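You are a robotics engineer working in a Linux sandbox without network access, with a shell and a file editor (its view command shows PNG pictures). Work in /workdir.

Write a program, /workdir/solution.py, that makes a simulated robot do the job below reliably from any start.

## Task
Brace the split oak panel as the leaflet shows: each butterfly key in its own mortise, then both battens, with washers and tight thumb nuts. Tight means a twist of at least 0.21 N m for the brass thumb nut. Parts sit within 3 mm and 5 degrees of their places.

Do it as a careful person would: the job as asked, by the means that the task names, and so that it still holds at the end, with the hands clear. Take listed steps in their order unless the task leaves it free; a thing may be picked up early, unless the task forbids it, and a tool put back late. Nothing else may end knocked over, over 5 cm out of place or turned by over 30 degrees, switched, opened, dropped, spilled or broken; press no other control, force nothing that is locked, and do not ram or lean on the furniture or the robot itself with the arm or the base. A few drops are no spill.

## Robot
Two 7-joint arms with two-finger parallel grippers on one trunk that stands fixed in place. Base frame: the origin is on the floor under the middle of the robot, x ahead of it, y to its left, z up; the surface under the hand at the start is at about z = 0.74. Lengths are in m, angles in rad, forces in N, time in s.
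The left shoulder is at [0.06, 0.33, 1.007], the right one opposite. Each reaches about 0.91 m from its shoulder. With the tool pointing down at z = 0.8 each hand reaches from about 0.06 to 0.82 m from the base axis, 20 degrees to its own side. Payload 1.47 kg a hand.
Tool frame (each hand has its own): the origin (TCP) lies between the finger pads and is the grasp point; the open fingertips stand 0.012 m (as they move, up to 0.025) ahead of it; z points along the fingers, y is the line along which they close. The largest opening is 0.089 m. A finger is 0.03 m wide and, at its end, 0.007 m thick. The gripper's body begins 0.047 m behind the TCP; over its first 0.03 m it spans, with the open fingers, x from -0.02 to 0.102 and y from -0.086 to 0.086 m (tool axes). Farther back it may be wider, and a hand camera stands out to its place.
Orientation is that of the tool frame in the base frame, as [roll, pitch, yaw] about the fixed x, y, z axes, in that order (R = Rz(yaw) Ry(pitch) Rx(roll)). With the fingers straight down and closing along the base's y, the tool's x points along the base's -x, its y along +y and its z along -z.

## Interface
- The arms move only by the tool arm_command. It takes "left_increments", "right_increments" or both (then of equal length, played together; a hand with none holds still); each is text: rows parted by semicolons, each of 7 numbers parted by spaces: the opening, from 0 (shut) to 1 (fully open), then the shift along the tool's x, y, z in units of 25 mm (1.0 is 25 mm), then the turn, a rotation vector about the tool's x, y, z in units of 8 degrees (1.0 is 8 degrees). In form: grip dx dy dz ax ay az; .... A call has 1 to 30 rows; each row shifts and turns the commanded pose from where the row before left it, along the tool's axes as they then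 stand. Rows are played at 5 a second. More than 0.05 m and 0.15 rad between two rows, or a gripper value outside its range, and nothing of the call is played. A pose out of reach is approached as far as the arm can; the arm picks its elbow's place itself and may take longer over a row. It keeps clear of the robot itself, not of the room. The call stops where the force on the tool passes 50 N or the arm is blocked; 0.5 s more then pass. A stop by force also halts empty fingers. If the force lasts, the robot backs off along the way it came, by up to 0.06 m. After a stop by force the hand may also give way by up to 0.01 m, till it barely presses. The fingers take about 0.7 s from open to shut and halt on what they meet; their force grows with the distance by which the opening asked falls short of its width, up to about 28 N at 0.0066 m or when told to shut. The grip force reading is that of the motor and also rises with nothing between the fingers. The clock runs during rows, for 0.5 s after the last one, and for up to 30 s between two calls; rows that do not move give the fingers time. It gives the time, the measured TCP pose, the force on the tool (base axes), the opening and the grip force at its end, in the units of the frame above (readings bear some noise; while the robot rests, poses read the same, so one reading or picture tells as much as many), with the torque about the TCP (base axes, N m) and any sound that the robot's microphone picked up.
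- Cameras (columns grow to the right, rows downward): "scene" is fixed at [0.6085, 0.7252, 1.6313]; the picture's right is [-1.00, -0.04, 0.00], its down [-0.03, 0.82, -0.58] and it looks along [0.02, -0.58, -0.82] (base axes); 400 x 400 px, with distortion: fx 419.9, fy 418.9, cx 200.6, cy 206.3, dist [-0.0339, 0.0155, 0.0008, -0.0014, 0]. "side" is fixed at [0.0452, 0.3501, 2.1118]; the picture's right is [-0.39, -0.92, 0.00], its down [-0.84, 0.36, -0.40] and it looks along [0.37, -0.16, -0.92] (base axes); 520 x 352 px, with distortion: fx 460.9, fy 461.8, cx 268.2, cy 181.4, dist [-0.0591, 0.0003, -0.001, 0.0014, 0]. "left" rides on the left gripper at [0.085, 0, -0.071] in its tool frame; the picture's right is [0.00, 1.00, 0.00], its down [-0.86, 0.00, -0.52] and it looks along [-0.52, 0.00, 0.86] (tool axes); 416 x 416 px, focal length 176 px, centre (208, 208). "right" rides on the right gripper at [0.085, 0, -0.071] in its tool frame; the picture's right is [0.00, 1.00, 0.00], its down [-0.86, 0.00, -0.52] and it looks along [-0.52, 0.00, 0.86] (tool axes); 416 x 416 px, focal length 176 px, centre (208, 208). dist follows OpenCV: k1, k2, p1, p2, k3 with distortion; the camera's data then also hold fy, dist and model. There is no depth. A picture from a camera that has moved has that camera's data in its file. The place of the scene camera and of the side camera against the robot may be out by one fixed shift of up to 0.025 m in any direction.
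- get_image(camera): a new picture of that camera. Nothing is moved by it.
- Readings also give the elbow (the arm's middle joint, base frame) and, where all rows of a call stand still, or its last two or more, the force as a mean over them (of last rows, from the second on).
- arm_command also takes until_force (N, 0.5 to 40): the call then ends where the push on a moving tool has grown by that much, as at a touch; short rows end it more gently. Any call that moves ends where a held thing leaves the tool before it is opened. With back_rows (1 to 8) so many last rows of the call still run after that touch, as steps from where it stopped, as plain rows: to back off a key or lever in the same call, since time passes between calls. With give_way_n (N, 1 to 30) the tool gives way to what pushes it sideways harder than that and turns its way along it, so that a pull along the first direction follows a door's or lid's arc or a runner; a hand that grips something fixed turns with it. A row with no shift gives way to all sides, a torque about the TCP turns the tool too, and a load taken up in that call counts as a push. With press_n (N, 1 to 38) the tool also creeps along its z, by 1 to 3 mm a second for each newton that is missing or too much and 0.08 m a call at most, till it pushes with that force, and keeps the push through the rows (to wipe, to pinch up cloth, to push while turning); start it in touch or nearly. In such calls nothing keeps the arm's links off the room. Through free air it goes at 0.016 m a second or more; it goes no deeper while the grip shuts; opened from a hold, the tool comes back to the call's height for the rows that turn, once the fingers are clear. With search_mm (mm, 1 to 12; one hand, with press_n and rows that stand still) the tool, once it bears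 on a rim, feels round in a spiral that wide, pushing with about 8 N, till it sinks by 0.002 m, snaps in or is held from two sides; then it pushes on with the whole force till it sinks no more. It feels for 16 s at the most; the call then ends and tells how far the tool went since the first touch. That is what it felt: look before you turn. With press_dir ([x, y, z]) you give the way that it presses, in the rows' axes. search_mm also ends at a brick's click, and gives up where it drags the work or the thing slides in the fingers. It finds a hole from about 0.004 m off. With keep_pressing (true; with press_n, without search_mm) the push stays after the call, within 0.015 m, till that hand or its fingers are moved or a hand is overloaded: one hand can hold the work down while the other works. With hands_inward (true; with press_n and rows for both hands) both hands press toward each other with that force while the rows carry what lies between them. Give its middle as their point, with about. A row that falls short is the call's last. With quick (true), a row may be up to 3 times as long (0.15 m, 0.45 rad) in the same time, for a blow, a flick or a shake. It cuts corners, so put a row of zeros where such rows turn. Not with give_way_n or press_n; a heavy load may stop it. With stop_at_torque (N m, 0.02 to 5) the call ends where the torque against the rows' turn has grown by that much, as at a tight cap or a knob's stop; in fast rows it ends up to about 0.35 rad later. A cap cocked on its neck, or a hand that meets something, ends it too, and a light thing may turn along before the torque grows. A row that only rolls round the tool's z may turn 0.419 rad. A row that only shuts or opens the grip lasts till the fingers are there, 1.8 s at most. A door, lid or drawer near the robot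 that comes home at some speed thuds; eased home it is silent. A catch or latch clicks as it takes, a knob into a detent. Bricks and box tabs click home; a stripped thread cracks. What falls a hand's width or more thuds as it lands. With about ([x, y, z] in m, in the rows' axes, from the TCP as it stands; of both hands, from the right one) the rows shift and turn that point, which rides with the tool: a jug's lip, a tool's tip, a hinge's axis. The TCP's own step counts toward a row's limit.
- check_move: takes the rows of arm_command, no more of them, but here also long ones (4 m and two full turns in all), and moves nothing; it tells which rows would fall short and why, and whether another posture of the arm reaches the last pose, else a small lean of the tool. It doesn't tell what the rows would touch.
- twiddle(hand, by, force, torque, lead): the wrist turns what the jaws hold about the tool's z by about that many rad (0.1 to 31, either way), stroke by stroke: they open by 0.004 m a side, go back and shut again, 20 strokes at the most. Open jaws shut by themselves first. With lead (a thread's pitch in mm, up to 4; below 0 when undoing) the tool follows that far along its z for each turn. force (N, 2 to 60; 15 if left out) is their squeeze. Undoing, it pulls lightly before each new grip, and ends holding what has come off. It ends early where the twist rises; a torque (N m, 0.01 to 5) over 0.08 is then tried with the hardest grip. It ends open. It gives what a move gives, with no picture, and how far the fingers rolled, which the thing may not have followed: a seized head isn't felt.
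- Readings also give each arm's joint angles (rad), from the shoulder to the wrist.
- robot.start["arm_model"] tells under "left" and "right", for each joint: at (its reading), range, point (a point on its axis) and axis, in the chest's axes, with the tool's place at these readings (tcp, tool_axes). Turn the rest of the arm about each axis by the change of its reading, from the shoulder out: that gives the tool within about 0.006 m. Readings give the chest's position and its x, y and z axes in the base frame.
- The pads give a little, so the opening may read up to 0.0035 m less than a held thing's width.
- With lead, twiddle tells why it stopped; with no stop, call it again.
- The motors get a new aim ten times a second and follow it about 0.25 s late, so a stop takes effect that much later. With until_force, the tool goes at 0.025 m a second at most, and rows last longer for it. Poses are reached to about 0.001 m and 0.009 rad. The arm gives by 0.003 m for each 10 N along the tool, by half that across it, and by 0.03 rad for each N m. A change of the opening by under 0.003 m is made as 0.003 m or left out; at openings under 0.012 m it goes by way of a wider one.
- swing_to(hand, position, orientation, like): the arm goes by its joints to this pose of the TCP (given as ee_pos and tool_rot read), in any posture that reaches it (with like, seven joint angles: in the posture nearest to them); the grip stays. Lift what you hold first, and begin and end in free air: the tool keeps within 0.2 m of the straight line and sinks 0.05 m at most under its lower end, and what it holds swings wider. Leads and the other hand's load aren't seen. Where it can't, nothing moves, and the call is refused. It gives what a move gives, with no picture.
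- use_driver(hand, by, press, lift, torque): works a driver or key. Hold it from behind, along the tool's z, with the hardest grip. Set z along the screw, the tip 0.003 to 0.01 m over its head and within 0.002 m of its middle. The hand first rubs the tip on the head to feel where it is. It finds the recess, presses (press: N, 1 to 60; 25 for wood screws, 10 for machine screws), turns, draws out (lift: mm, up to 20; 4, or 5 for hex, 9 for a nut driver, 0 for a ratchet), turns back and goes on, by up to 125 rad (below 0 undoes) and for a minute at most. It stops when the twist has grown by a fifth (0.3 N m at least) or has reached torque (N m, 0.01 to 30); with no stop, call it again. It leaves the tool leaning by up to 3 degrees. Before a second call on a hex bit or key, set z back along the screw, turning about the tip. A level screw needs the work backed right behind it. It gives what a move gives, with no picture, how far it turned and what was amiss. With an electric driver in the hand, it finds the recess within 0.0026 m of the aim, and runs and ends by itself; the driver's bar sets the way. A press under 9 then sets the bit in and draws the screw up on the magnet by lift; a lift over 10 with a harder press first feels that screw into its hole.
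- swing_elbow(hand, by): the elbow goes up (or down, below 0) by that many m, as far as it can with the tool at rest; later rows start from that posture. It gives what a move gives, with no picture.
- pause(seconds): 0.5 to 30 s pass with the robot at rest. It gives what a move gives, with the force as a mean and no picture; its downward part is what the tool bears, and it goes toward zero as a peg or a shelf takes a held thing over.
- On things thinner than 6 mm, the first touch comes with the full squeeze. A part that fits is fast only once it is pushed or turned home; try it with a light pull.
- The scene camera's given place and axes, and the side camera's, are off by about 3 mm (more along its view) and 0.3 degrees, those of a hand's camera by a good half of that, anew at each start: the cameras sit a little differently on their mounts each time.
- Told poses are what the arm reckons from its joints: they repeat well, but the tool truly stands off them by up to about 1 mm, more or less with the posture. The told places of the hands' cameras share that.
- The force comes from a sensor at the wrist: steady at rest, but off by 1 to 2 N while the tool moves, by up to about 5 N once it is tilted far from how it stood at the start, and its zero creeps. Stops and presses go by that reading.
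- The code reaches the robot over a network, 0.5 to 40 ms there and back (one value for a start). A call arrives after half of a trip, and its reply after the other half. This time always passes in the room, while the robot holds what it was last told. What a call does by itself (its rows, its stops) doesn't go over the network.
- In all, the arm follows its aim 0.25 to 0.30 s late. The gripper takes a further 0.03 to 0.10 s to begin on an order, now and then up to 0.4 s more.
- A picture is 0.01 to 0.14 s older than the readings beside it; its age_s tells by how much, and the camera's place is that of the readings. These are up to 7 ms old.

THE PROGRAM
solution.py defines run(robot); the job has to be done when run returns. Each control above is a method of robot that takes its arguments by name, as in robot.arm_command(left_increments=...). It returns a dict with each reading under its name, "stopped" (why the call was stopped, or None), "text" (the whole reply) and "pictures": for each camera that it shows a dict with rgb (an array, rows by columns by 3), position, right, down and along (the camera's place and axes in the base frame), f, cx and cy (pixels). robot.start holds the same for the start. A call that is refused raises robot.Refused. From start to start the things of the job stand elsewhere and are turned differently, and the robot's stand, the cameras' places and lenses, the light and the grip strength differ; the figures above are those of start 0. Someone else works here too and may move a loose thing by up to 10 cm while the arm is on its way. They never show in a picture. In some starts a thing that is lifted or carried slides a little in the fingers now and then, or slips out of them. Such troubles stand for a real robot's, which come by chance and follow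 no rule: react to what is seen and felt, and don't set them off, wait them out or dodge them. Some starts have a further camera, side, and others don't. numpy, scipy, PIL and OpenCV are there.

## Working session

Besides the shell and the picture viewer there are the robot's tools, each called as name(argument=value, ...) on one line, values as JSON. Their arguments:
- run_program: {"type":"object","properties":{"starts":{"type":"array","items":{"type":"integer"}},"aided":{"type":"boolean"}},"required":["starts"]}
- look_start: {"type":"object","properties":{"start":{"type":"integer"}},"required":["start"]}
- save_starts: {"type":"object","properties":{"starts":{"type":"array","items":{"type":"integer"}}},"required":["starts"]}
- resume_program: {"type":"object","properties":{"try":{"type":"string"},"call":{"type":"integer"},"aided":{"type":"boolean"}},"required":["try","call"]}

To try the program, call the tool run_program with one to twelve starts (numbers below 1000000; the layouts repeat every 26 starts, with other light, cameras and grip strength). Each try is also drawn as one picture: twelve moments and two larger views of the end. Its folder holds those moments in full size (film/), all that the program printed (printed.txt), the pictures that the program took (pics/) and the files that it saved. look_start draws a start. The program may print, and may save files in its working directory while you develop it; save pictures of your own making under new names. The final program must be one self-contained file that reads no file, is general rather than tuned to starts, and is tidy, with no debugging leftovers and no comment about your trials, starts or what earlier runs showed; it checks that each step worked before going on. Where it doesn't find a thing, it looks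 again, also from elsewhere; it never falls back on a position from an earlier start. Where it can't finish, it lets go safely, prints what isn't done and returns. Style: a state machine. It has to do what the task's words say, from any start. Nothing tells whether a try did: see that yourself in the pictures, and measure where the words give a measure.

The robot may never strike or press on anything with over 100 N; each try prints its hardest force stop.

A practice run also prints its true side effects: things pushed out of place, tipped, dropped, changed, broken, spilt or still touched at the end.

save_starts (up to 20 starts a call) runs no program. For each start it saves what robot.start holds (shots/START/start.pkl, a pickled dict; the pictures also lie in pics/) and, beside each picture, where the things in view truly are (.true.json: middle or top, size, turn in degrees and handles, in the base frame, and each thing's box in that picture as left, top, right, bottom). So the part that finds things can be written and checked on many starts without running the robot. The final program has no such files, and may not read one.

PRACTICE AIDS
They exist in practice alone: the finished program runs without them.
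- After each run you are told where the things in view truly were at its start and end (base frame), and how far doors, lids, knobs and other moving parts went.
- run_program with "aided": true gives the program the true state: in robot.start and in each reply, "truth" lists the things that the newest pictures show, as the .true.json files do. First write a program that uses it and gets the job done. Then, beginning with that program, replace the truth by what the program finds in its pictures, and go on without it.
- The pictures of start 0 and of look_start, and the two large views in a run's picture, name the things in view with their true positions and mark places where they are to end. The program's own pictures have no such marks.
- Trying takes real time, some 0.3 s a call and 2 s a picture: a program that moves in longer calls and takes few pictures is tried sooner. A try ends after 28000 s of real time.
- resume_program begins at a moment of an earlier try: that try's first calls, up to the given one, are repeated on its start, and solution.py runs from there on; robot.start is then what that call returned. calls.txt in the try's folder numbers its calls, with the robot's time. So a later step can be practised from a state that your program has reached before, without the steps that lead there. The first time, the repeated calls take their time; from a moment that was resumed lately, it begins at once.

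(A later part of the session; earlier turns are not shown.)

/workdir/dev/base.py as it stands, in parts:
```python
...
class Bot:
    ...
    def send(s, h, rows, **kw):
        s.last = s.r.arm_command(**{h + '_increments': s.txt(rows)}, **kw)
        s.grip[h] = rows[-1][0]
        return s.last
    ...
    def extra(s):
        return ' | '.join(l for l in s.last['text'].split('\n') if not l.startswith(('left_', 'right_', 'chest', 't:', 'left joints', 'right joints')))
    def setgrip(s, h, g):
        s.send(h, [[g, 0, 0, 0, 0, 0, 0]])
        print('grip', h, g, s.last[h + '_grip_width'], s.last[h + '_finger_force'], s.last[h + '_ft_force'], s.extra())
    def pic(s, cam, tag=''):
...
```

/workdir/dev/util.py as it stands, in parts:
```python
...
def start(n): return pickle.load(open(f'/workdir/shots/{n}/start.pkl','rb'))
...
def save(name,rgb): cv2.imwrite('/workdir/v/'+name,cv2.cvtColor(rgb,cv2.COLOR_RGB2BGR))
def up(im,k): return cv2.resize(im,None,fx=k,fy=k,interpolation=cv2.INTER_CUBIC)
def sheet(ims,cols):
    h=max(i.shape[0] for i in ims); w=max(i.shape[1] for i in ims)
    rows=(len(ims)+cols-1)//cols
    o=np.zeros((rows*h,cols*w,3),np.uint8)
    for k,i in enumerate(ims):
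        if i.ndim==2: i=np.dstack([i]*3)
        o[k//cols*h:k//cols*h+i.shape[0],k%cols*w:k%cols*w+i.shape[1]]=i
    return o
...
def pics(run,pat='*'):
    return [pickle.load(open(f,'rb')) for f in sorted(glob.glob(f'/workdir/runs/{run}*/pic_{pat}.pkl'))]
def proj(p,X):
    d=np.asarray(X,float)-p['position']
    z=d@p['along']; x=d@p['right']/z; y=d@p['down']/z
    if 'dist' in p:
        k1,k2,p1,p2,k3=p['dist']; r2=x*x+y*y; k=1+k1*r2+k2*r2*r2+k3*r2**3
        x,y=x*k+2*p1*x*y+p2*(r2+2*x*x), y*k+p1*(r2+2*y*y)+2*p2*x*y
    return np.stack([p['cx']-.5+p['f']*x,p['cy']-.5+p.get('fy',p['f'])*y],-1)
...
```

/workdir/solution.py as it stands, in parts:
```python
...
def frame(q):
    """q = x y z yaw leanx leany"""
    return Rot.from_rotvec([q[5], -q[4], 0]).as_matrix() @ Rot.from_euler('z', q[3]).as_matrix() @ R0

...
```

```bash
cd /workdir; grep -v "TRUTH" runs/005_start0/printed.txt | cut -c1-420 | grep -n -E "still|grip|stopped|err" | head -80; grep -E "TRUTH (large|pale)" runs/005_start0/printed.txt; cd dev; python3 -c "
from util import *
P=pics('005')
import os
N=[os.path.basename(f) for f in sorted(glob.glob('/workdir/runs/005*/pic_*.pkl'))]
print(N)
sel=[i for i,n in enumerate(N) if any(k in n for k in('near','held','over','touch'))]
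save('a.png',sheet([up(P[i]['rgb'][40:350,50:366],1.55) for i in sel],4))
"
```

```text
5:   err [-0.2   0.7   0.53] [-1.7 -1.1  3.9]
6:   err [-0.2   0.5   0.63] [-1.7 -1.1  3.9]
7:   err [-0.2  -0.5  -0.57] [-2.4  0.9 -7.1]
8:   err [-0.5  -0.5   0.23] [-2.4  0.9  2.9]
9:grip left 0 0.064 28.0 [0.1, -0.3, 0.6] 
13:   err [-0.3   0.2   0.43] [ 4.  -1.6  3.2]
14:   err [0.   0.3  0.53] [ 4.  -1.6  3.2]
15:   err [ 0.    0.3  -0.57] [ 4.  -1.6  3.2]
16:   err [-0.3   0.4   0.53] [ 4.  -1.6 -4.8]
17:move left [0.6136 0.1538 0.7878 1.5742 0.     0.    ] -> [ 0.6 -0.6  6.9] rot [-4. -1.  1.] F [0.2, -0.7, 0.8] w 0.064 t 23.6 stopped in row 10 (left hand): the force on the tool changed by as much as was asked; the commanded pose now lies on the row's line, as far along as the tool got
18:still {'press_n': 12, 'search_mm': 3} [0.6153 0.1527 0.792 ] [0.0, -0.1, 0.8] [0.04, 0.04, -0.01] 39.0 the left tool went since the first touch: [0.001, -0.0004, -0.0027] | stopped in row 3 (left hand): it sank and bears again, or is held from two sides; the commanded pose is now the measured one
19:grip left 0.9 0.0801 0.1 [0.2, -0.1, 0.5] 
24:   err [ 0.5  -0.5  -1.48] [-0.6 -3.3 -3.9]
25:   err [-0.5   0.7  -0.68] [-0.9 -2.4 -3.9]
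26:   err [-0.5   0.6  -0.78] [-0.9 -2.4  7.1]
27:   err [ 0.6  -0.6   0.32] [-0.9 -2.4 -3.9]
28:grip left 0 0.0259 27.9 [0.3, 0.1, 0.7] 
32:   err [-1.    0.3  -1.38] [-4.6 -0.  -2.6]
33:   err [0.4  0.   1.02] [-4.6 -0.  -2.6]
34:   err [-0.7   0.1  -0.28] [-5.6 -2.   5.6]
35:   err [0.4  0.3  0.32] [-5.6 -2.  -3.6]
36:move left [ 0.6134  0.2115  0.797  -0.0022  0.      0.    ] -> [ 1.1 -0.4 33.8] rot [2. 5. 4.] F [0.1, -0.8, -0.6] w 0.0259 t 58.9 stopped in row 6 (left hand): the force on the tool changed by as much as was asked; the commanded pose now lies on the row's line, as far along as the tool got
37:still {'press_n': 10, 'search_mm': 3} [0.6147 0.21   0.8003] [-0.7, 0.0, 1.3] [0.02, -0.04, 0.0] 65.3 the left tool went since the first touch: [0.0002, -0.0012, -0.0186] | stopped in row 3 (left hand): it sank and bears again, or is held from two sides; the commanded pose is now the measured one
38:grip left 0.45 0.0399 0.0 [0.1, -0.1, 0.3] 
43:   err [ 2.7  -1.7  -0.11] [ -6.7 -14.   10.6]
44:   err [ 0.6  -0.7   0.09] [ -7.6 -14.    1.6]
45:   err [ 0.7  -0.6   0.09] [ -7.6 -14.    1.6]
46:   err [-0.4   0.5   0.09] [ -7.6 -14.    1.6]
47:grip left 0 0.0241 28.1 [0.2, -0.2, 0.5] 
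51:   err [-1.6   0.1  -0.61] [ -7.1 -15.5  16.1]
52:   err [-0.2   0.3  -0.31] [ -7.  -17.6   3.1]
53:   err [-0.4  -0.8  -0.21] [ -7.  -15.6  -4.9]
54:   err [-0.1   0.4  -0.31] [ -7.  -15.6   3.1]
55:move left [0.5444 0.211  0.8088 1.5831 0.     0.    ] -> [ 1.3 -0.2  6.1] rot [  7.  16. -15.] F [0.5, -0.6, 0.6] w 0.0241 t 88.6 stopped in row 15 (left hand): the force on the tool changed by as much as was asked; the commanded pose now lies on the row's line, as far along as the tool got
56:still {'press_n': 6, 'search_mm': 3} [0.5443 0.2099 0.8148] [0.7, 0.3, 1.7] [0.0, 0.03, -0.03] 94.8 the left tool went since the first touch: [-0.0022, -0.0007, -0.0001] | stopped in row 3 (left hand): it sank and bears again, or is held from two sides; the commanded pose is now the measured one
57:grip left 0.45 0.0395 0.1 [0.3, 0.1, 0.6] 
62:   err [-1.5   0.5  -1.18] [-7.  -3.6  5.2]
63:   err [-0.6   0.6   0.62] [-7.  -5.6  5.2]
64:   err [-0.6  -0.5  -0.48] [-7.  -5.6  5.2]
65:   err [0.1  0.6  0.52] [-7.  -4.6 -3.8]
66:grip left 0 0.028 28.3 [-0.2, -0.4, 0.3] 
70:   err [-0.4  -0.4   0.72] [-7.  -3.6  6.8]
71:   err [-0.2   1.    0.12] [-7.  -3.6  6.8]
72:   err [-0.3  -0.2   0.02] [-7.  -3.6 -1.2]
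73:   err [-0.2  -0.1   0.12] [-7.  -3.6 -1.2]
74:move left [0.5454 0.2113 0.8207 4.721  0.     0.    ] -> [ 0.3 -0.3 17.1] rot [ 7.  4. -7.] F [0.1, -0.1, 0.4] w 0.028 t 116.4 stopped in row 4 (left hand): the force on the tool changed by as much as was asked; the commanded pose now lies on the row's line, as far along as the tool got
   TRUTH large butterfly key [0.614, 0.154, 0.772] 90.0 0
   TRUTH large butterfly key [0.615, 0.153, 0.772] 90.0 0
   TRUTH large butterfly key [0.615, 0.153, 0.772] 90.0 0
   TRUTH pale batten [0.614, 0.211, 0.809] 90.0 0
   TRUTH pale batten [0.439, 0.124, 0.749] -165.0 0
   TRUTH pale batten [0.614, 0.21, 0.779] 89.0 0
   TRUTH pale batten [0.439, 0.124, 0.749] -165.0 0
   TRUTH pale batten [0.614, 0.21, 0.779] 89.0 0
   TRUTH pale batten [0.439, 0.124, 0.749] -165.0 0
['pic_000_left_keyfar.pkl', 'pic_001_left_keynear.pkl', 'pic_002_left_keyat.pkl', 'pic_003_left_keyshut.pkl', 'pic_004_left_keyheld.pkl', 'pic_005_left_keyover.pkl', 'pic_006_left_keytouch.pkl', 'pic_007_left_keyin.pkl', 'pic_008_left_keydone.pkl', 'pic_009_left_batfar.pkl', 'pic_010_left_batnear.pkl', 'pic_011_left_batat.pkl', 'pic_012_left_batshut.pkl', 'pic_013_left_batheld.pkl', 'pic_014_left_batover.pkl', 'pic_015_left_battouch.pkl', 'pic_016_left_batin.pkl', 'pic_017_left_batdone.pkl', 'pic_018_left_wasfar.pkl', 'pic_019_left_wasnear.pkl', 'pic_020_left_wasat.pkl', 'pic_021_left_wasshut.pkl', 'pic_022_left_washeld.pkl', 'pic_023_left_wasover.pkl', 'pic_024_left_wastouch.pkl', 'pic_025_left_wasin.pkl', 'pic_026_left_wasdone.pkl', 'pic_027_left_nutfar.pkl', 'pic_028_left_nutnear.pkl', 'pic_029_left_nutat.pkl', 'pic_030_left_nutshut.pkl', 'pic_031_left_nutheld.pkl', 'pic_032_left_nutover.pkl', 'pic_033_left_nuttouch.pkl']
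```

View /workdir/v/a.png

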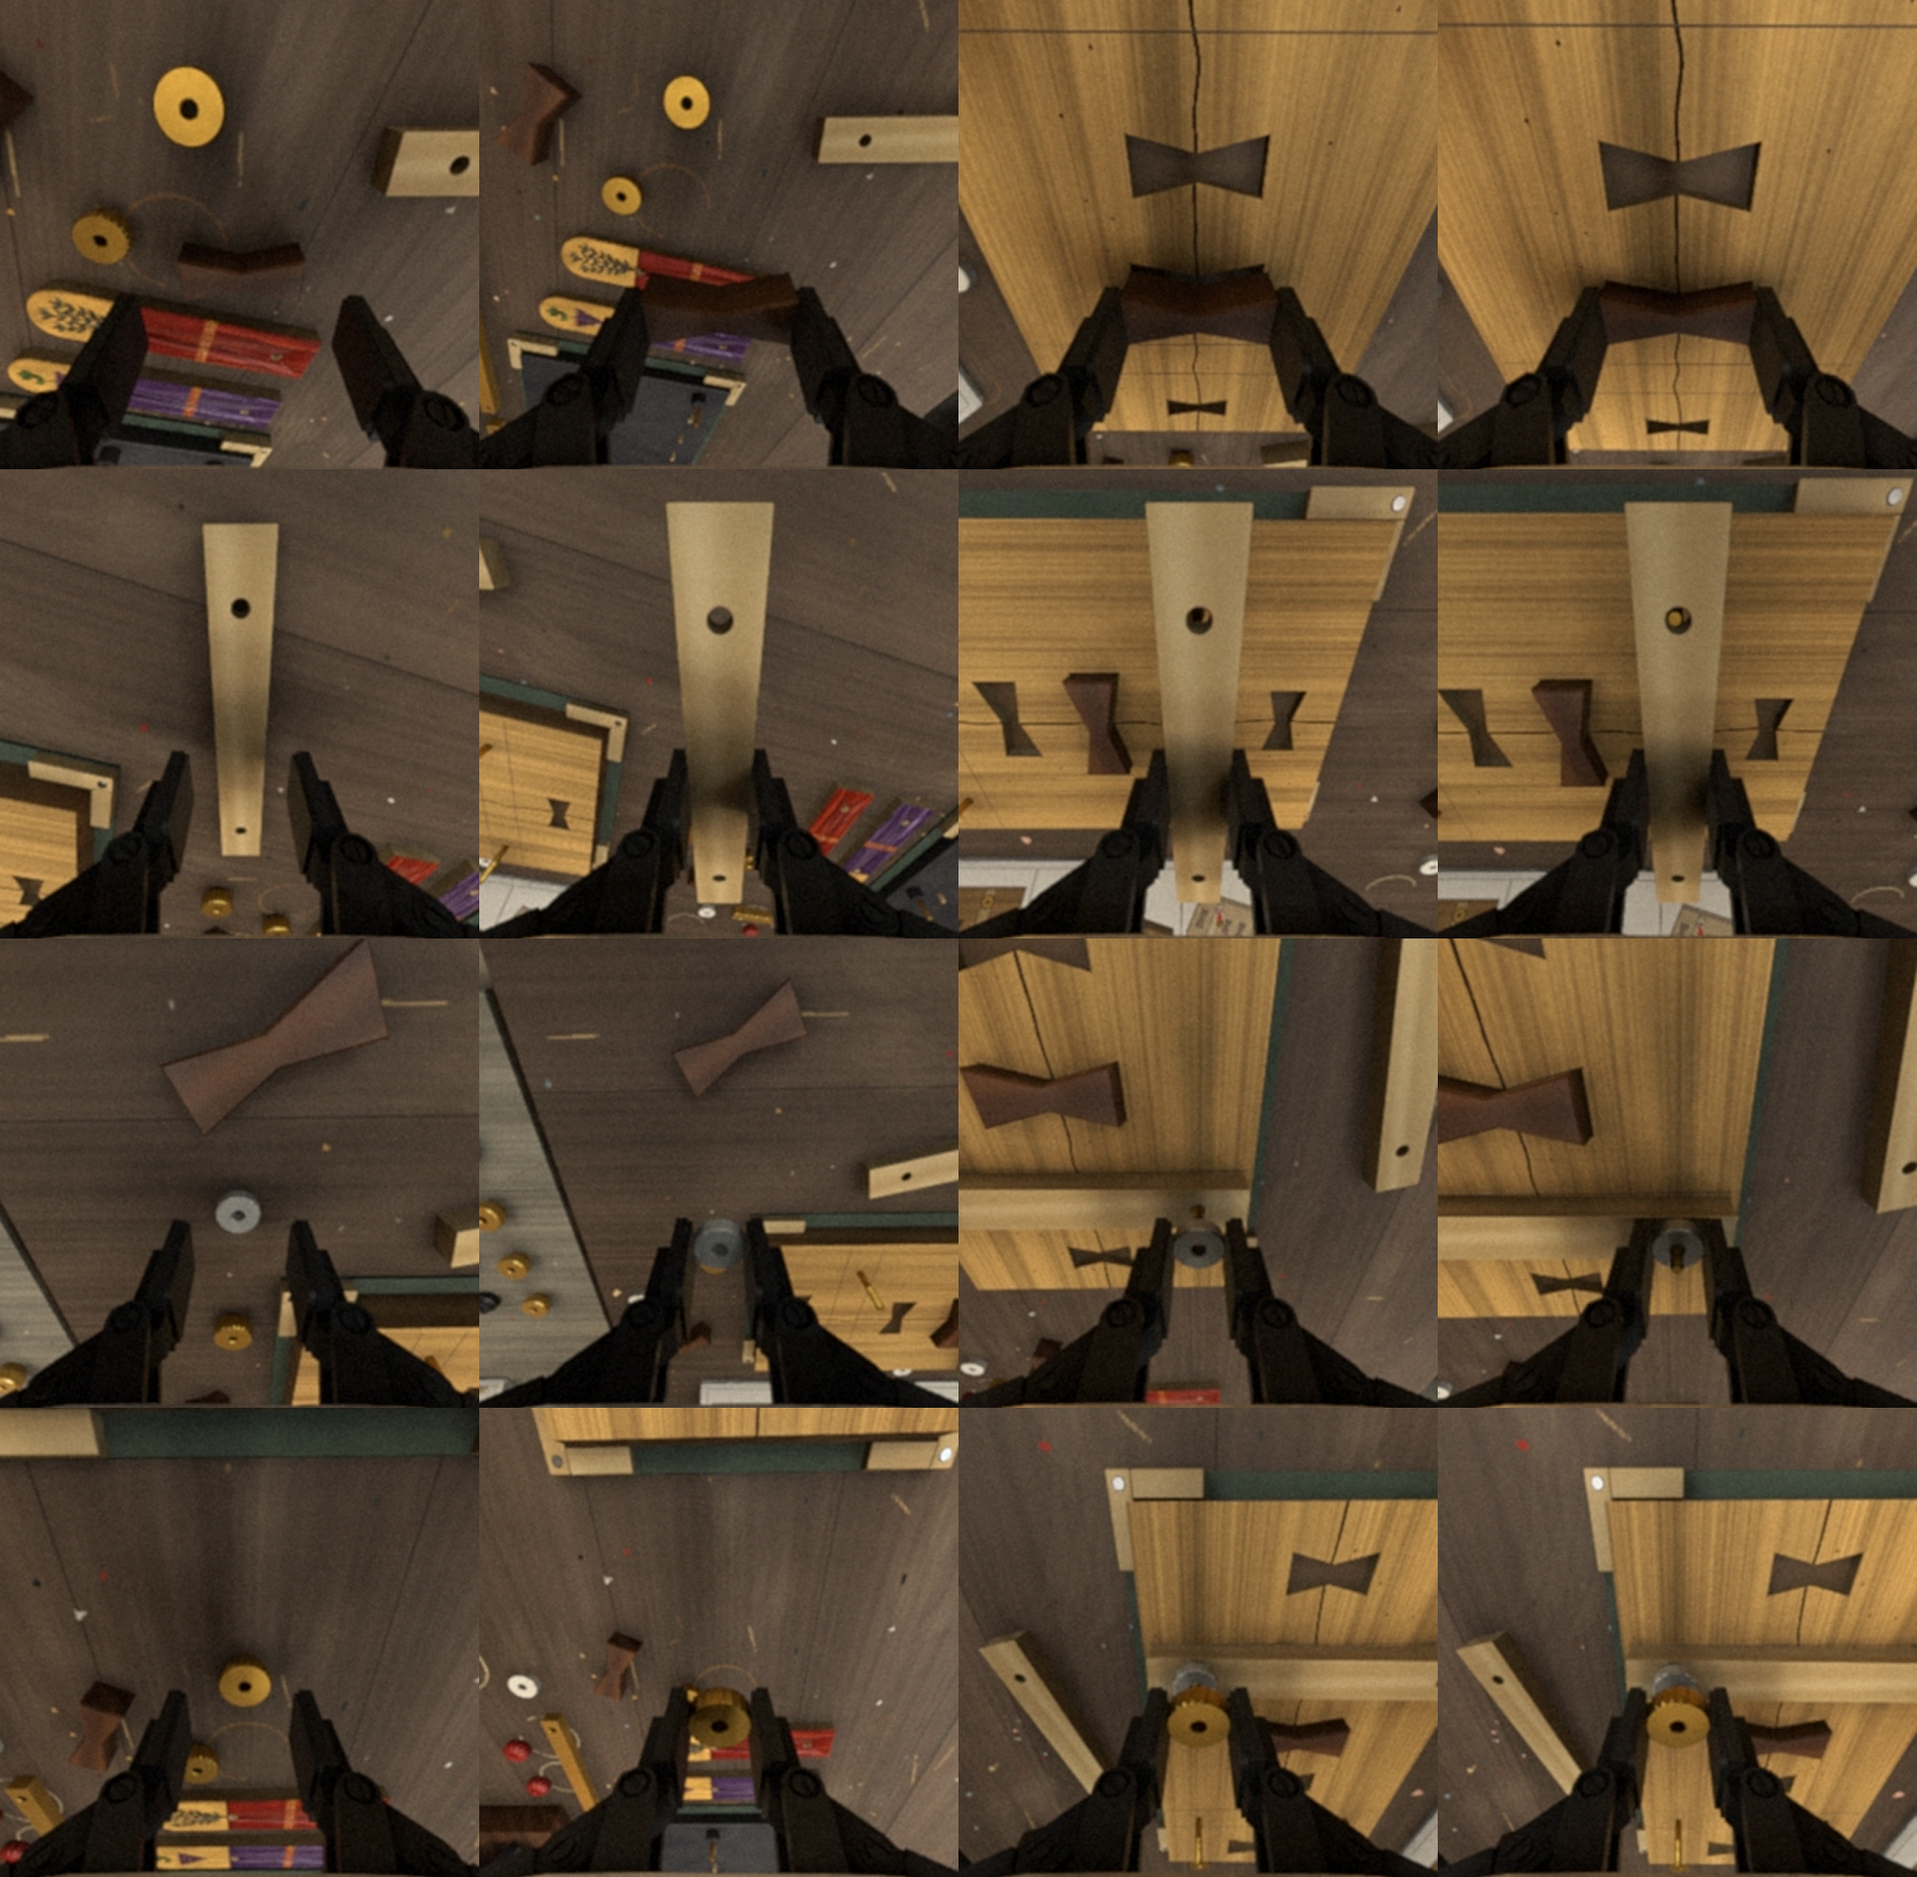

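```bash
cd /workdir; tail -3 runs/005_start0/calls.txt; cat > dev/e4.py <<'E'
def show(b,name):
    for t in b.truth:
        if name in t['name'] and t['centre'][2]>0.76: print('   TRUTH',t['name'],t['centre'],t['yaw'],t['tilt'])
def run(robot):
    r=robot.pause(seconds=0.5); robot.start.update({k:v for k,v in r.items()}) if isinstance(robot.start,dict) else None
    b = Bot(robot); h='left'; b.grip[h]=0; b.last=r
    print(r['text'])
    for i in range(8):
        b.last=robot.twiddle(hand=h,by=6.28,force=20,torque=0.3,lead=1.0)
        print(i,b.last['t'],b.last[h+'_ee_pos'],b.last[h+'_tool_rot'],b.last[h+'_ft_force'],b.last[h+'_wrist_torque'],b.last[h+'_grip_width'],b.last[h+'_joint angles'][6],b.extra())
        print({k:v for k,v in b.last.items() if not k.startswith(('left_','right_','chest','text','truth','pict'))})
        b.pic(h,'tw'); show(b,'nut'); show(b,'washer')
        if b.last['stopped']: break
E
cat dev/base.py dev/e4.py > solution.py
```

```text
105 115.0 s get_image
106 116.4 s arm_command
107 116.4 s get_image
```

resume_program(try="runs/005_start0", call=106, aided=true)

```text
start 0: the program ran to its end; ended at 139 s after 3 calls; force stops 0; side effects: none; picture: runs/006_start0/film.png
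truly, at the start (base frame, m): small butterfly key middle [0.676, -0.12, 0.751], turned 33.0 degrees; large butterfly key middle [0.588, 0.475, 0.751], turned 107.0 degrees; medium butterfly key middle [0.717, 0.44, 0.751], turned -26.0 degrees; extra large butterfly key middle [0.366, -0.072, 0.751], turned -153.0 degrees; pale batten middle [0.453, 0.373, 0.749], turned 107.0 degrees; pale batten middle [0.439, 0.124, 0.749], turned -165.0 degrees; thick white washer middle [0.809, 0.463, 0.744], turned -173.0 degrees; thick white washer middle [0.764, 0.165, 0.744], turned -23.0 degrees; thick white washer middle [0.615, -0.175, 0.744], turned 152.0 degrees; thick white washer middle [0.446, -0.086, 0.744], turned -118.0 degrees; brass thumb nut middle [0.661, 0.475, 0.748], turned -14.0 degrees; brass thumb nut middle [0.63, 0.406, 0.748], turned -35.0 degrees; brass thumb nut middle [0.548, -0.091, 0.748], turned -169.0 degrees; brass thumb nut middle [0.748, -0.2, 0.748], turned -20.0 degrees; gilt capital middle [0.434, -0.288, 0.748], turned -90.0 degrees; split oak panel middle [0.614, 0.125, 0.776], turned -90.0 degrees
truly, at the end (base frame, m): small butterfly key middle [0.676, -0.12, 0.751], turned 33.0 degrees; large butterfly key middle [0.614, 0.153, 0.772], turned 90.0 degrees; medium butterfly key middle [0.717, 0.44, 0.751], turned -26.0 degrees; extra large butterfly key middle [0.366, -0.072, 0.751], turned -153.0 degrees; pale batten middle [0.613, 0.21, 0.779], turned 90.0 degrees; pale batten middle [0.439, 0.124, 0.749], turned -165.0 degrees; thick white washer middle [0.809, 0.463, 0.744], turned -173.0 degrees; thick white washer middle [0.764, 0.165, 0.744], turned -23.0 degrees; thick white washer middle [0.615, -0.175, 0.744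], turned 152.0 degrees; thick white washer middle [0.546, 0.209, 0.792], turned -26.0 degrees; brass thumb nut middle [0.661, 0.475, 0.748], turned -14.0 degrees; brass thumb nut middle [0.512, 0.645, 0.754], turned -117.0 degrees; brass thumb nut middle [0.548, -0.091, 0.748], turned -169.0 degrees; brass thumb nut middle [0.748, -0.2, 0.748], turned -20.0 degrees; split oak panel middle [0.614, 0.125, 0.776], turned -90.0 degrees; red column middle [0.464, -0.41, 0.79], turned -90.0 degrees
t: 117.4
left_ee_pos: [0.546, 0.2111, 0.838]
left_tool_rot: [-3.138, -0.007, 1.573]
left_ft_force: [0.2, -0.4, 0.2]
left_mean force: [0.12, -0.26, 0.34]
left_wrist_torque: [0.03, 0.08, -0.02]
left_grip_width: 0.028
left_finger_force: 28.2
left_joint angles: [1.206, 0.511, -1.04, 2.061, 0.564, 0.894, 1.419]
left_elbow: [0.162, 0.191, 1.25]
right_ee_pos: [0.3499, -0.3504, 1.0506]
right_tool_rot: [-3.14, 0.0, 3.141]
right_ft_force: [0.2, -0.1, 0.4]
right_mean force: [0.16, -0.1, 0.41]
right_wrist_torque: [0.0, 0.03, 0.01]
right_grip_width: 0.0889
right_finger_force: 0.1
right_joint angles: [0.82, -0.843, -0.59, 2.346, -0.429, 1.548, -2.731]
right_elbow: [-0.0479, -0.4881, 1.2349]
chest position: [-0.0, 0.0002, 1.0072]
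chest axes: [[1.0, 0.0, 0.0], [0.0, 1.0, 0.0], [0.0, 0.0, 1.0]]
0 139.0 [0.5458, 0.2116, 0.8357] [-3.139, 0.007, 0.169] [0.3, 0.0, 1.0] [0.0, 0.06, -0.01] 0.0 0.248 fingers rolled: 4.538 | strokes: 2 | stopped: the grip shut on nothing
{'stopped': 'the grip shut on nothing', 't': 139.0, 'fingers rolled': 4.538, 'strokes': 2}
   TRUTH thick white washer [0.546, 0.209, 0.792] -26.0 0
```

```bash
cd /workdir; cat > dev/e4.py <<'E'
def show(b,name):
    for t in b.truth:
        if name in t['name'] and t['centre'][2]>0.76: print('   TRUTH',t['name'],t['centre'],t['yaw'],t['tilt'])
def rep(b,h,tag):
    print(tag,b.last['t'],b.last[h+'_ee_pos'],b.last[h+'_tool_rot'],b.last[h+'_ft_force'],b.last[h+'_wrist_torque'],b.last[h+'_grip_width'],b.last[h+'_joint angles'][6],b.extra())
    b.pic(h,tag); show(b,'nut')
def run(robot):
    r=robot.pause(seconds=0.5)
    b = Bot(robot); h='left'; b.grip[h]=0; b.last=r
    b.send(h,[[0]*7]*3,press_n=8,search_mm=3); rep(b,h,'search')
    for i in range(3):
        b.send(h,[[0,0,0,0,0,0,1.0]]*9,press_n=6); rep(b,h,'turn')
    b.send(h,[[0,0,0,-0.04,0,0,0]]*4,until_force=5); rep(b,h,'pull')
E
cat dev/base.py dev/e4.py > solution.py
```

```text
(no output)
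```

resume_program(try="runs/005_start0", call=106, aided=true)

```text
start 0: the program ran to its end; ended at 131 s after 11 calls; force stops 0; side effects: cr nut1 is still touched; picture: runs/007_start0/film.png
truly, at the start (base frame, m): small butterfly key middle [0.676, -0.12, 0.751], turned 33.0 degrees; large butterfly key middle [0.588, 0.475, 0.751], turned 107.0 degrees; medium butterfly key middle [0.717, 0.44, 0.751], turned -26.0 degrees; extra large butterfly key middle [0.366, -0.072, 0.751], turned -153.0 degrees; pale batten middle [0.453, 0.373, 0.749], turned 107.0 degrees; pale batten middle [0.439, 0.124, 0.749], turned -165.0 degrees; thick white washer middle [0.809, 0.463, 0.744], turned -173.0 degrees; thick white washer middle [0.764, 0.165, 0.744], turned -23.0 degrees; thick white washer middle [0.615, -0.175, 0.744], turned 152.0 degrees; thick white washer middle [0.446, -0.086, 0.744], turned -118.0 degrees; brass thumb nut middle [0.661, 0.475, 0.748], turned -14.0 degrees; brass thumb nut middle [0.63, 0.406, 0.748], turned -35.0 degrees; brass thumb nut middle [0.548, -0.091, 0.748], turned -169.0 degrees; brass thumb nut middle [0.748, -0.2, 0.748], turned -20.0 degrees; gilt capital middle [0.434, -0.288, 0.748], turned -90.0 degrees; split oak panel middle [0.614, 0.125, 0.776], turned -90.0 degrees
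truly, at the end (base frame, m): small butterfly key middle [0.676, -0.12, 0.751], turned 33.0 degrees; large butterfly key middle [0.614, 0.153, 0.772], turned 90.0 degrees; medium butterfly key middle [0.717, 0.44, 0.751], turned -26.0 degrees; extra large butterfly key middle [0.366, -0.072, 0.751], turned -153.0 degrees; pale batten middle [0.613, 0.21, 0.779], turned 89.0 degrees; pale batten middle [0.439, 0.124, 0.749], turned -165.0 degrees; thick white washer middle [0.809, 0.463, 0.744], turned -173.0 degrees; thick white washer middle [0.764, 0.165, 0.744], turned -23.0 degrees; thick white washer middle [0.615, -0.175, 0.744], turned 152.0 degrees; thick white washer middle [0.544, 0.21, 0.792], turned -28.0 degrees; brass thumb nut middle [0.661, 0.475, 0.748], turned -14.0 degrees; brass thumb nut middle [0.545, 0.21, 0.809], turned -73.0 degrees; brass thumb nut middle [0.548, -0.091, 0.748], turned -169.0 degrees; brass thumb nut middle [0.748, -0.2, 0.748], turned -20.0 degrees; split oak panel middle [0.613, 0.125, 0.776], turned -90.0 degrees; red column middle [0.464, -0.41, 0.79], turned -90.0 degrees
search 121.8 [0.545, 0.2082, 0.8316] [3.138, -0.007, 1.574] [0.8, -0.6, 1.1] [0.07, 0.01, 0.02] 0.0276 1.421 the left tool went since the first touch: [-0.001, -0.0027, -0.0061] | stopped in row 3 (left hand): it sank and bears again, or is held from two sides; the commanded pose is now the measured one
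   TRUTH brass thumb nut [0.545, 0.21, 0.81] 144.0 0
turn 124.1 [0.5439, 0.209, 0.8314] [-3.136, 0.0, 0.321] [-2.8, 1.7, 4.4] [0.04, 0.08, 0.02] 0.0276 0.309 
   TRUTH brass thumb nut [0.545, 0.21, 0.81] 72.0 0
turn 126.5 [0.5445, 0.2103, 0.831] [-3.138, 0.007, -0.939] [-4.3, 2.6, 7.0] [0.19, 0.02, 0.02] 0.0276 -0.85 
   TRUTH brass thumb nut [0.545, 0.21, 0.809] -1.0 0
turn 128.8 [0.5459, 0.2104, 0.8306] [3.138, 0.007, -2.192] [-2.1, 2.9, 5.4] [0.05, -0.04, 0.02] 0.0276 -2.025 
   TRUTH brass thumb nut [0.545, 0.21, 0.809] -72.0 0
pull 130.5 [0.5458, 0.2103, 0.8306] [3.138, 0.009, -2.199] [0.4, 2.3, 1.1] [0.06, 0.02, 0.02] 0.0276 -2.03 stopped in row 4 (left hand): the force on the tool changed by as much as was asked; the commanded pose now lies on the row's line, as far along as the tool got
   TRUTH brass thumb nut [0.545, 0.21, 0.809] -73.0 0
```

```bash
cd /workdir; tail -3 runs/007_start0/calls.txt; cat > dev/e4.py <<'E'
def show(b,name):
    for t in b.truth:
        if name in t['name'] and t['centre'][2]>0.76: print('   TRUTH',t['name'],t['centre'],t['yaw'],t['tilt'])
def rep(b,h,tag):
    print(tag,b.last['t'],b.last[h+'_ee_pos'],b.last[h+'_tool_rot'],b.last[h+'_ft_force'],b.last[h+'_wrist_torque'],b.last[h+'_grip_width'],b.last[h+'_joint angles'][6],b.extra())
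    b.pic(h,tag); show(b,'nut')
def run(robot):
    r=robot.pause(seconds=0.5)
    b = Bot(robot); h='left'; b.grip[h]=0; b.last=r
    for i in range(8):
        b.last=robot.twiddle(hand=h,by=6.28,force=20,torque=0.28,lead=1.5); rep(b,h,'tw')
        print({k:v for k,v in b.last.items() if not k.startswith(('left_','right_','chest','text','truth','pict'))})
        if b.last['stopped'] or b.last['fingers rolled']<6: break
    b.setgrip(h,0); rep(b,h,'shut')
    for i in range(8):
        b.send(h,[[0,0,0,0,0,0,0.15]]*1+[[0]*7]*3); rep(b,h,'t')
        if abs(b.last[h+'_wrist_torque'][2])>0.4: break
    b.setgrip(h,0.45); rep(b,h,'open')
E
cat dev/base.py dev/e4.py > solution.py
```

```text
115 128.8 s get_image
116 130.5 s arm_command
117 130.5 s get_image
```

resume_program(try="runs/007_start0", call=116, aided=true)

```text
start 0: the program ran to its end; ended at 303 s after 33 calls; force stops 0; side effects: none; picture: runs/008_start0/film.png
truly, at the start (base frame, m): small butterfly key middle [0.676, -0.12, 0.751], turned 33.0 degrees; large butterfly key middle [0.588, 0.475, 0.751], turned 107.0 degrees; medium butterfly key middle [0.717, 0.44, 0.751], turned -26.0 degrees; extra large butterfly key middle [0.366, -0.072, 0.751], turned -153.0 degrees; pale batten middle [0.453, 0.373, 0.749], turned 107.0 degrees; pale batten middle [0.439, 0.124, 0.749], turned -165.0 degrees; thick white washer middle [0.809, 0.463, 0.744], turned -173.0 degrees; thick white washer middle [0.764, 0.165, 0.744], turned -23.0 degrees; thick white washer middle [0.615, -0.175, 0.744], turned 152.0 degrees; thick white washer middle [0.446, -0.086, 0.744], turned -118.0 degrees; brass thumb nut middle [0.661, 0.475, 0.748], turned -14.0 degrees; brass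 thumb nut middle [0.63, 0.406, 0.748], turned -35.0 degrees; brass thumb nut middle [0.548, -0.091, 0.748], turned -169.0 degrees; brass thumb nut middle [0.748, -0.2, 0.748], turned -20.0 degrees; gilt capital middle [0.434, -0.288, 0.748], turned -90.0 degrees; split oak panel middle [0.614, 0.125, 0.776], turned -90.0 degrees
truly, at the end (base frame, m): small butterfly key middle [0.676, -0.12, 0.751], turned 33.0 degrees; large butterfly key middle [0.614, 0.154, 0.772], turned 90.0 degrees; medium butterfly key middle [0.717, 0.44, 0.751], turned -26.0 degrees; extra large butterfly key middle [0.366, -0.072, 0.751], turned -153.0 degrees; pale batten middle [0.613, 0.211, 0.779], turned 89.0 degrees; pale batten middle [0.439, 0.124, 0.749], turned -165.0 degrees; thick white washer middle [0.809, 0.463, 0.744], turned -173.0 degrees; thick white washer middle [0.764, 0.165, 0.744], turned -23.0 degrees; thick white washer middle [0.615, -0.175, 0.744], turned 152.0 degrees; thick white washer middle [0.544, 0.211, 0.792], turned -28.0 degrees; brass thumb nut middle [0.661, 0.475, 0.748], turned -14.0 degrees; brass thumb nut middle [0.545, 0.211, 0.804], turned 146.0 degrees; brass thumb nut middle [0.548, -0.091, 0.748], turned -169.0 degrees; brass thumb nut middle [0.748, -0.2, 0.748], turned -20.0 degrees; split oak panel middle [0.613, 0.126, 0.776], turned -90.0 degrees; red column middle [0.464, -0.41, 0.79], turned -90.0 degrees
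es: 3
   TRUTH brass thumb nut [0.545, 0.21, 0.805] -80.0 0
{'stopped': None, 't': 239.5, 'fingers rolled': 6.283, 'strokes': 3}
tw 266.4 [0.5445, 0.2107, 0.8266] [-3.121, 0.011, -2.187] [0.5, -0.4, 0.7] [0.08, 0.11, -0.01] 0.0416 -1.784 fingers rolled: 6.283 | strokes: 3
   TRUTH brass thumb nut [0.545, 0.21, 0.804] -80.0 0
{'stopped': None, 't': 266.4, 'fingers rolled': 6.283, 'strokes': 3}
tw 290.1 [0.5446, 0.2108, 0.8265] [-3.133, -0.028, -0.373] [0.7, -0.3, 0.5] [0.06, 0.14, -0.01] 0.0416 -0.063 fingers rolled: 1.937 | strokes: 3 | stopped: the twist at the wrist rose to the torque asked for
   TRUTH brass thumb nut [0.545, 0.211, 0.804] 147.0 0
{'stopped': 'the twist at the wrist rose to the torque asked for', 't': 290.1, 'fingers rolled': 1.937, 'strokes': 3}
grip left 0 0.0273 27.9 [0.6, -0.3, 0.6] 
shut 291.6 [0.5446, 0.2107, 0.8266] [-3.133, -0.028, -0.372] [0.6, -0.3, 0.6] [0.08, 0.1, 0.02] 0.0273 -0.061 
   TRUTH brass thumb nut [0.545, 0.211, 0.804] 147.0 0
t 292.9 [0.5446, 0.2107, 0.8266] [-3.133, -0.028, -0.381] [0.6, -0.5, 0.5] [0.0, 0.11, 0.28] 0.0276 -0.07 
   TRUTH brass thumb nut [0.545, 0.211, 0.804] 147.0 0
t 294.3 [0.5447, 0.2107, 0.8266] [-3.133, -0.028, -0.398] [0.3, -0.3, 0.5] [-0.04, 0.06, 0.29] 0.0276 -0.087 
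   TRUTH brass thumb nut [0.545, 0.211, 0.804] 147.0 0
t 295.6 [0.5447, 0.2108, 0.8266] [-3.133, -0.03, -0.421] [0.5, -0.5, 0.6] [0.08, 0.09, 0.29] 0.0276 -0.11 
   TRUTH brass thumb nut [0.545, 0.211, 0.804] 147.0 0
t 297.0 [0.5447, 0.2108, 0.8265] [-3.133, -0.03, -0.443] [0.4, -0.5, 0.4] [0.05, 0.07, 0.29] 0.0276 -0.134 
   TRUTH brass thumb nut [0.545, 0.211, 0.804] 147.0 0
t 298.4 [0.5446, 0.2107, 0.8265] [-3.129, -0.026, -0.466] [0.2, -0.3, 0.3] [0.0, 0.1, 0.24] 0.0276 -0.15 
   TRUTH brass thumb nut [0.545, 0.211, 0.804] 147.0 0
t 299.7 [0.5446, 0.2108, 0.8265] [-3.129, -0.026, -0.485] [0.5, -0.5, 0.7] [0.05, 0.11, 0.22] 0.0276 -0.171 
   TRUTH brass thumb nut [0.545, 0.211, 0.804] 147.0 0
t 301.1 [0.5446, 0.2108, 0.8265] [-3.131, -0.026, -0.506] [0.3, -0.7, 0.6] [0.09, 0.07, 0.25] 0.028 -0.192 
   TRUTH brass thumb nut [0.545, 0.211, 0.804] 146.0 0
t 302.5 [0.5446, 0.2108, 0.8265] [-3.131, -0.026, -0.527] [0.0, -0.7, 1.0] [0.11, 0.02, 0.24] 0.028 -0.213 
   TRUTH brass thumb nut [0.545, 0.211, 0.804] 146.0 0
grip left 0.45 0.0399 0.0 [0.1, -0.6, 0.8] 
open 303.4 [0.5446, 0.2108, 0.8264] [-3.131, -0.026, -0.536] [0.1, -0.6, 0.8] [0.12, 0.04, -0.01] 0.0399 -0.222 
   TRUTH brass thumb nut [0.545, 0.211, 0.804] 146.0 0
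```

```bash
cd /workdir; head -16 runs/008_start0/printed.txt | cut -c1-260
```

```text
tw 158.2 [0.5448, 0.2093, 0.8295] [-3.135, 0.005, -2.189] [0.4, 0.1, 0.5] [-0.01, 0.07, -0.01] 0.0416 -1.92 fingers rolled: 6.283 | strokes: 3
   TRUTH brass thumb nut [0.545, 0.21, 0.808] -74.0 0
{'stopped': None, 't': 158.2, 'fingers rolled': 6.283, 'strokes': 3}
tw 185.4 [0.5447, 0.21, 0.8288] [-3.133, 0.009, -2.187] [0.2, -0.3, 0.5] [0.07, 0.07, -0.01] 0.0416 -1.878 fingers rolled: 6.283 | strokes: 3
   TRUTH brass thumb nut [0.545, 0.21, 0.807] -76.0 0
{'stopped': None, 't': 185.4, 'fingers rolled': 6.283, 'strokes': 3}
tw 212.4 [0.5449, 0.2107, 0.8284] [-3.128, 0.012, -2.183] [0.3, -0.4, 0.5] [0.07, 0.08, -0.02] 0.0416 -1.852 fingers rolled: 6.283 | strokes: 3
   TRUTH brass thumb nut [0.545, 0.21, 0.806] -79.0 0
{'stopped': None, 't': 212.4, 'fingers rolled': 6.283, 'strokes': 3}
tw 239.5 [0.5448, 0.2106, 0.8276] [-3.124, 0.01, -2.185] [0.7, -0.2, 0.6] [0.04, 0.14, -0.01] 0.0416 -1.784 fingers rolled: 6.283 | strokes: 3
   TRUTH brass thumb nut [0.545, 0.21, 0.805] -80.0 0
{'stopped': None, 't': 239.5, 'fingers rolled': 6.283, 'strokes': 3}
tw 266.4 [0.5445, 0.2107, 0.8266] [-3.121, 0.011, -2.187] [0.5, -0.4, 0.7] [0.08, 0.11, -0.01] 0.0416 -1.784 fingers rolled: 6.283 | strokes: 3
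   TRUTH brass thumb nut [0.545, 0.21, 0.804] -80.0 0
{'stopped': None, 't': 266.4, 'fingers rolled': 6.283, 'strokes': 3}
tw 290.1 [0.5446, 0.2108, 0.8265] [-3.133, -0.028, -0.373] [0.7, -0.3, 0.5] [0.06, 0.14, -0.01] 0.0416 -0.063 fingers rolled: 1.937 | strokes: 3 | stopped: the twist at the wrist rose to the torque asked for
```

```bash
cd /workdir; mkdir -p src
cat > src/a_head.py <<'E'
"""Brace the split oak panel: butterfly keys, battens, washers, thumb nuts.

Lengths are in metres and angles in radians. A pose is a 4 x 4 matrix. A part's own frame has
its origin in the middle of the part's underside, z up and x along its length.
"""
import math
from dataclasses import dataclass, field

import cv2
import numpy as np
from scipy.spatial.transform import Rotation

# --------------------------------------------------------------------------- the kit

TABLE_Z = 0.74
PANEL_SIZE = (0.200, 0.340)         # across and along the split
PANEL_HEIGHT = 0.030                # its top over the table
CRADLE_MARGIN = 0.013               # the mat and the corner blocks round the panel
STUD_HEIGHT = 0.038
STUD_X, STUD_Y = 0.068, 0.086
MORTISE_DEPTH = 0.009
MORTISE_PLAY = np.array([0.0010, 0.0013, 0.0010])
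NUT_LEAD_IN = 0.006                 # a nut slides this far down its stud before the thread takes
THREAD_PITCH_MM = 1.0
TIGHT = 0.21                        # N m


@dataclass(frozen=True)
class Shape:
    name: str
    kind: str
    length: float
    width: float
    height: float
    waist: float = 0.0
    bore: float = 0.0

    @property
    def round(self):
        return self.kind in ("washer", "nut")


KEYS = (Shape("extra large key", "key", 0.075, 0.0305, 0.022, waist=0.0128),
        Shape("medium key", "key", 0.053, 0.0240, 0.022, waist=0.0106),
        Shape("large key", "key", 0.064, 0.0273, 0.022, waist=0.0117),
        Shape("small key", "key", 0.042, 0.0207, 0.022, waist=0.0091))
MORTISE_Y = dict(zip(KEYS, (-0.138, -0.030, 0.028, 0.138)))
BATTEN = Shape("batten", "batten", 0.190, 0.026, 0.018, bore=0.0075)
WASHER = Shape("washer", "washer", 0.024, 0.024, 0.008, bore=0.007)
NUT = Shape("thumb nut", "nut", 0.028, 0.028, 0.016, bore=0.006)


# --------------------------------------------------------------------------- geometry

def pose(position=(0.0, 0.0, 0.0), turn=(0.0, 0.0, 0.0)):
    result = np.eye(4)
    result[:3, :3] = Rotation.from_rotvec(turn).as_matrix()
    result[:3, 3] = position
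    return result


def flat(x, y, z, yaw=0.0):
    return pose((x, y, z), (0.0, 0.0, yaw))


def raised(frame, by):
    return flat(0.0, 0.0, by) @ frame


def apply(frame, points):
    return points @ frame[:3, :3].T + frame[:3, 3]


def heading(frame):
    return math.atan2(frame[1, 0], frame[0, 0])


def wrap(angle, period=2 * math.pi):
    return (angle + period / 2) % period - period / 2


def unit(vectors):
    return vectors / (np.linalg.norm(vectors, axis=-1, keepdims=True) + 1e-12)


def at_height(points, z):
    return np.column_stack([points, np.full(len(points), z)])


def rectangle(length, width):
    return np.array([[-1, -1], [1, -1], [1, 1], [-1, 1]]) * [length / 2, width / 2]


def bow_tie(length, width, waist):
    return np.array([[-length, -width], [0, -waist], [length, -width],
                     [length, width], [0, waist], [-length, width]]) / 2


def circle(diameter, corners=32):
    angles = np.arange(corners) * 2 * math.pi / corners
    return np.column_stack([np.cos(angles), np.sin(angles)]) * diameter / 2


def outline(shape):
    """The part's outline from above, counter-clockwise."""
    if shape.round:
        return circle(shape.length)
    if shape.kind == "key":
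        return bow_tie(shape.length, shape.width, shape.waist)
    return rectangle(shape.length, shape.width)


def bores(shape):
    """The middles of the part's holes."""
    return {"key": [], "batten": [(-STUD_X, 0.0), (STUD_X, 0.0)]}.get(shape.kind, [(0.0, 0.0)])


def mortise(key):
    return bow_tie(*(np.array([key.length, key.width, key.waist]) + MORTISE_PLAY)) + [0.0, MORTISE_Y[key]]


def along_edges(polygon, z, spacing, margin=0.0):
    """Points on a polygon's sides, and the side's outward normal at each."""
    points, normals = [], []
    for a, b in zip(polygon, np.roll(polygon, -1, axis=0)):
        length = np.linalg.norm(b - a)
        count = max(1, round((length - 2 * margin) / spacing))
        shares = (margin + (np.arange(count) + 0.5) / count * (length - 2 * margin)) / length
        points.append(a + shares[:, None] * (b - a))
        normals.append(np.tile([b[1] - a[1], a[0] - b[0]], (count, 1)) / length)
    return at_height(np.concatenate(points), z), at_height(np.concatenate(normals), 0.0)


def box_corners(x, y, z):
    return np.array([[a, b, c] for a in x for b in y for c in z])


# --------------------------------------------------------------------------- the robot's build

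SHOULDER = {"left": np.array([0.06, 0.33, 1.007]), "right": np.array([0.06, -0.33, 1.007])}
SIDE = {"left": 1, "right": -1}
WRIST_BACK, WRIST_OFFSET = 0.247, 0.076     # the wrist's centre behind the TCP and beside its axis
WRIST_REACH = 0.632                         # from the shoulder, a little short of a stretched arm
MAX_OPENING = 0.089
FINGER_HALF_WIDTH = 0.0155


def fingertip(opening):
    """How far the fingertips stand ahead of the TCP: they swing on 55 mm links."""
    sine = (opening / 2 - 0.0085) / 0.055
    return 0.0254 - 0.055 * (1 - math.sqrt(1 - sine * sine))


def finger_blocks(opening):
    """Convex pieces of both fingers and their links, as corner points in the tool frame."""
    tip, inner = fingertip(opening), opening / 2
    width = (-FINGER_HALF_WIDTH, FINGER_HALF_WIDTH)
    blocks = []
    for side in (-1, 1):
        def section(y0, y1, z):
            return box_corners(width, (side * y0, side * y1), (z,))
        blocks.append(np.vstack([section(inner, inner + 0.007, tip), section(inner, inner + 0.008, tip - 0.017)]))
        blocks.append(np.vstack([section(inner, inner + 0.012, tip - 0.017), section(inner, inner + 0.018, tip - 0.045)]))
        blocks.append(np.vstack([section(inner, inner + 0.018, tip - 0.045), section(inner, inner + 0.044, tip - 0.070)]))
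    return blocks
E
cat > dev/build.sh <<'E'
#!/bin/bash
# build.sh [extra files...] : concatenates src into solution.py (and dev/sol.py for offline tests)
cd /workdir; python3 - "$@" <<'P'
import glob,sys
s='\n\n'.join(open(f).read().strip('\n')+'\n' for f in sorted(glob.glob('src/*.py')))
open('dev/sol.py','w').write(s)
for f in sys.argv[1:]: s+='\n\n'+open(f).read()
open('solution.py','w').write(s)
compile(s,'solution.py','exec')
P
E
chmod +x dev/build.sh; dev/build.sh; cd dev; python3 -c "
from util import *
from sol import *
P=pics('005'); ims=[]
cam=dict(position=np.array([.085,0,-.071]),right=np.array([0,1.,0]),down=np.array([-.8563,0,-.5166]),along=np.array([-.5166,0,.8563]),f=175.5,cx=208,cy=208)
for p in (pics('003')[4],P[0],P[5],P[9],P[14],pics('004')[11]):
    w=p['last'][p.get('cam','left')+'_grip_width']; im=up((255*(p['rgb']/255.)**.5).astype(np.uint8)[180:],1.6*1)
    for b in finger_blocks(w):
        uv=(proj(cam,b)-[0,180]+.5)*1.6-.5
        cv2.polylines(im,[cv2.convexHull(np.round(uv).astype(np.int32))],True,(0,255,0))
    ims.append(im)
save('a.png',sheet(ims,3))
p=P[5]; R=Rotation.from_euler('xyz',p['last']['left_tool_rot']).as_matrix()
print(R.T@(p['position']-p['last']['left_ee_pos']),R.T@p['right'],R.T@p['down'],R.T@p['along'])
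"
```

```text
[ 0.08588553 -0.00047753 -0.07025787] [-6.89950011e-04  1.00000945e+00 -1.01046656e-05] [-8.55740226e-01 -5.90220847e-04 -5.17428687e-01] [-5.17437954e-01 -3.28236278e-04  8.55737662e-01]
```

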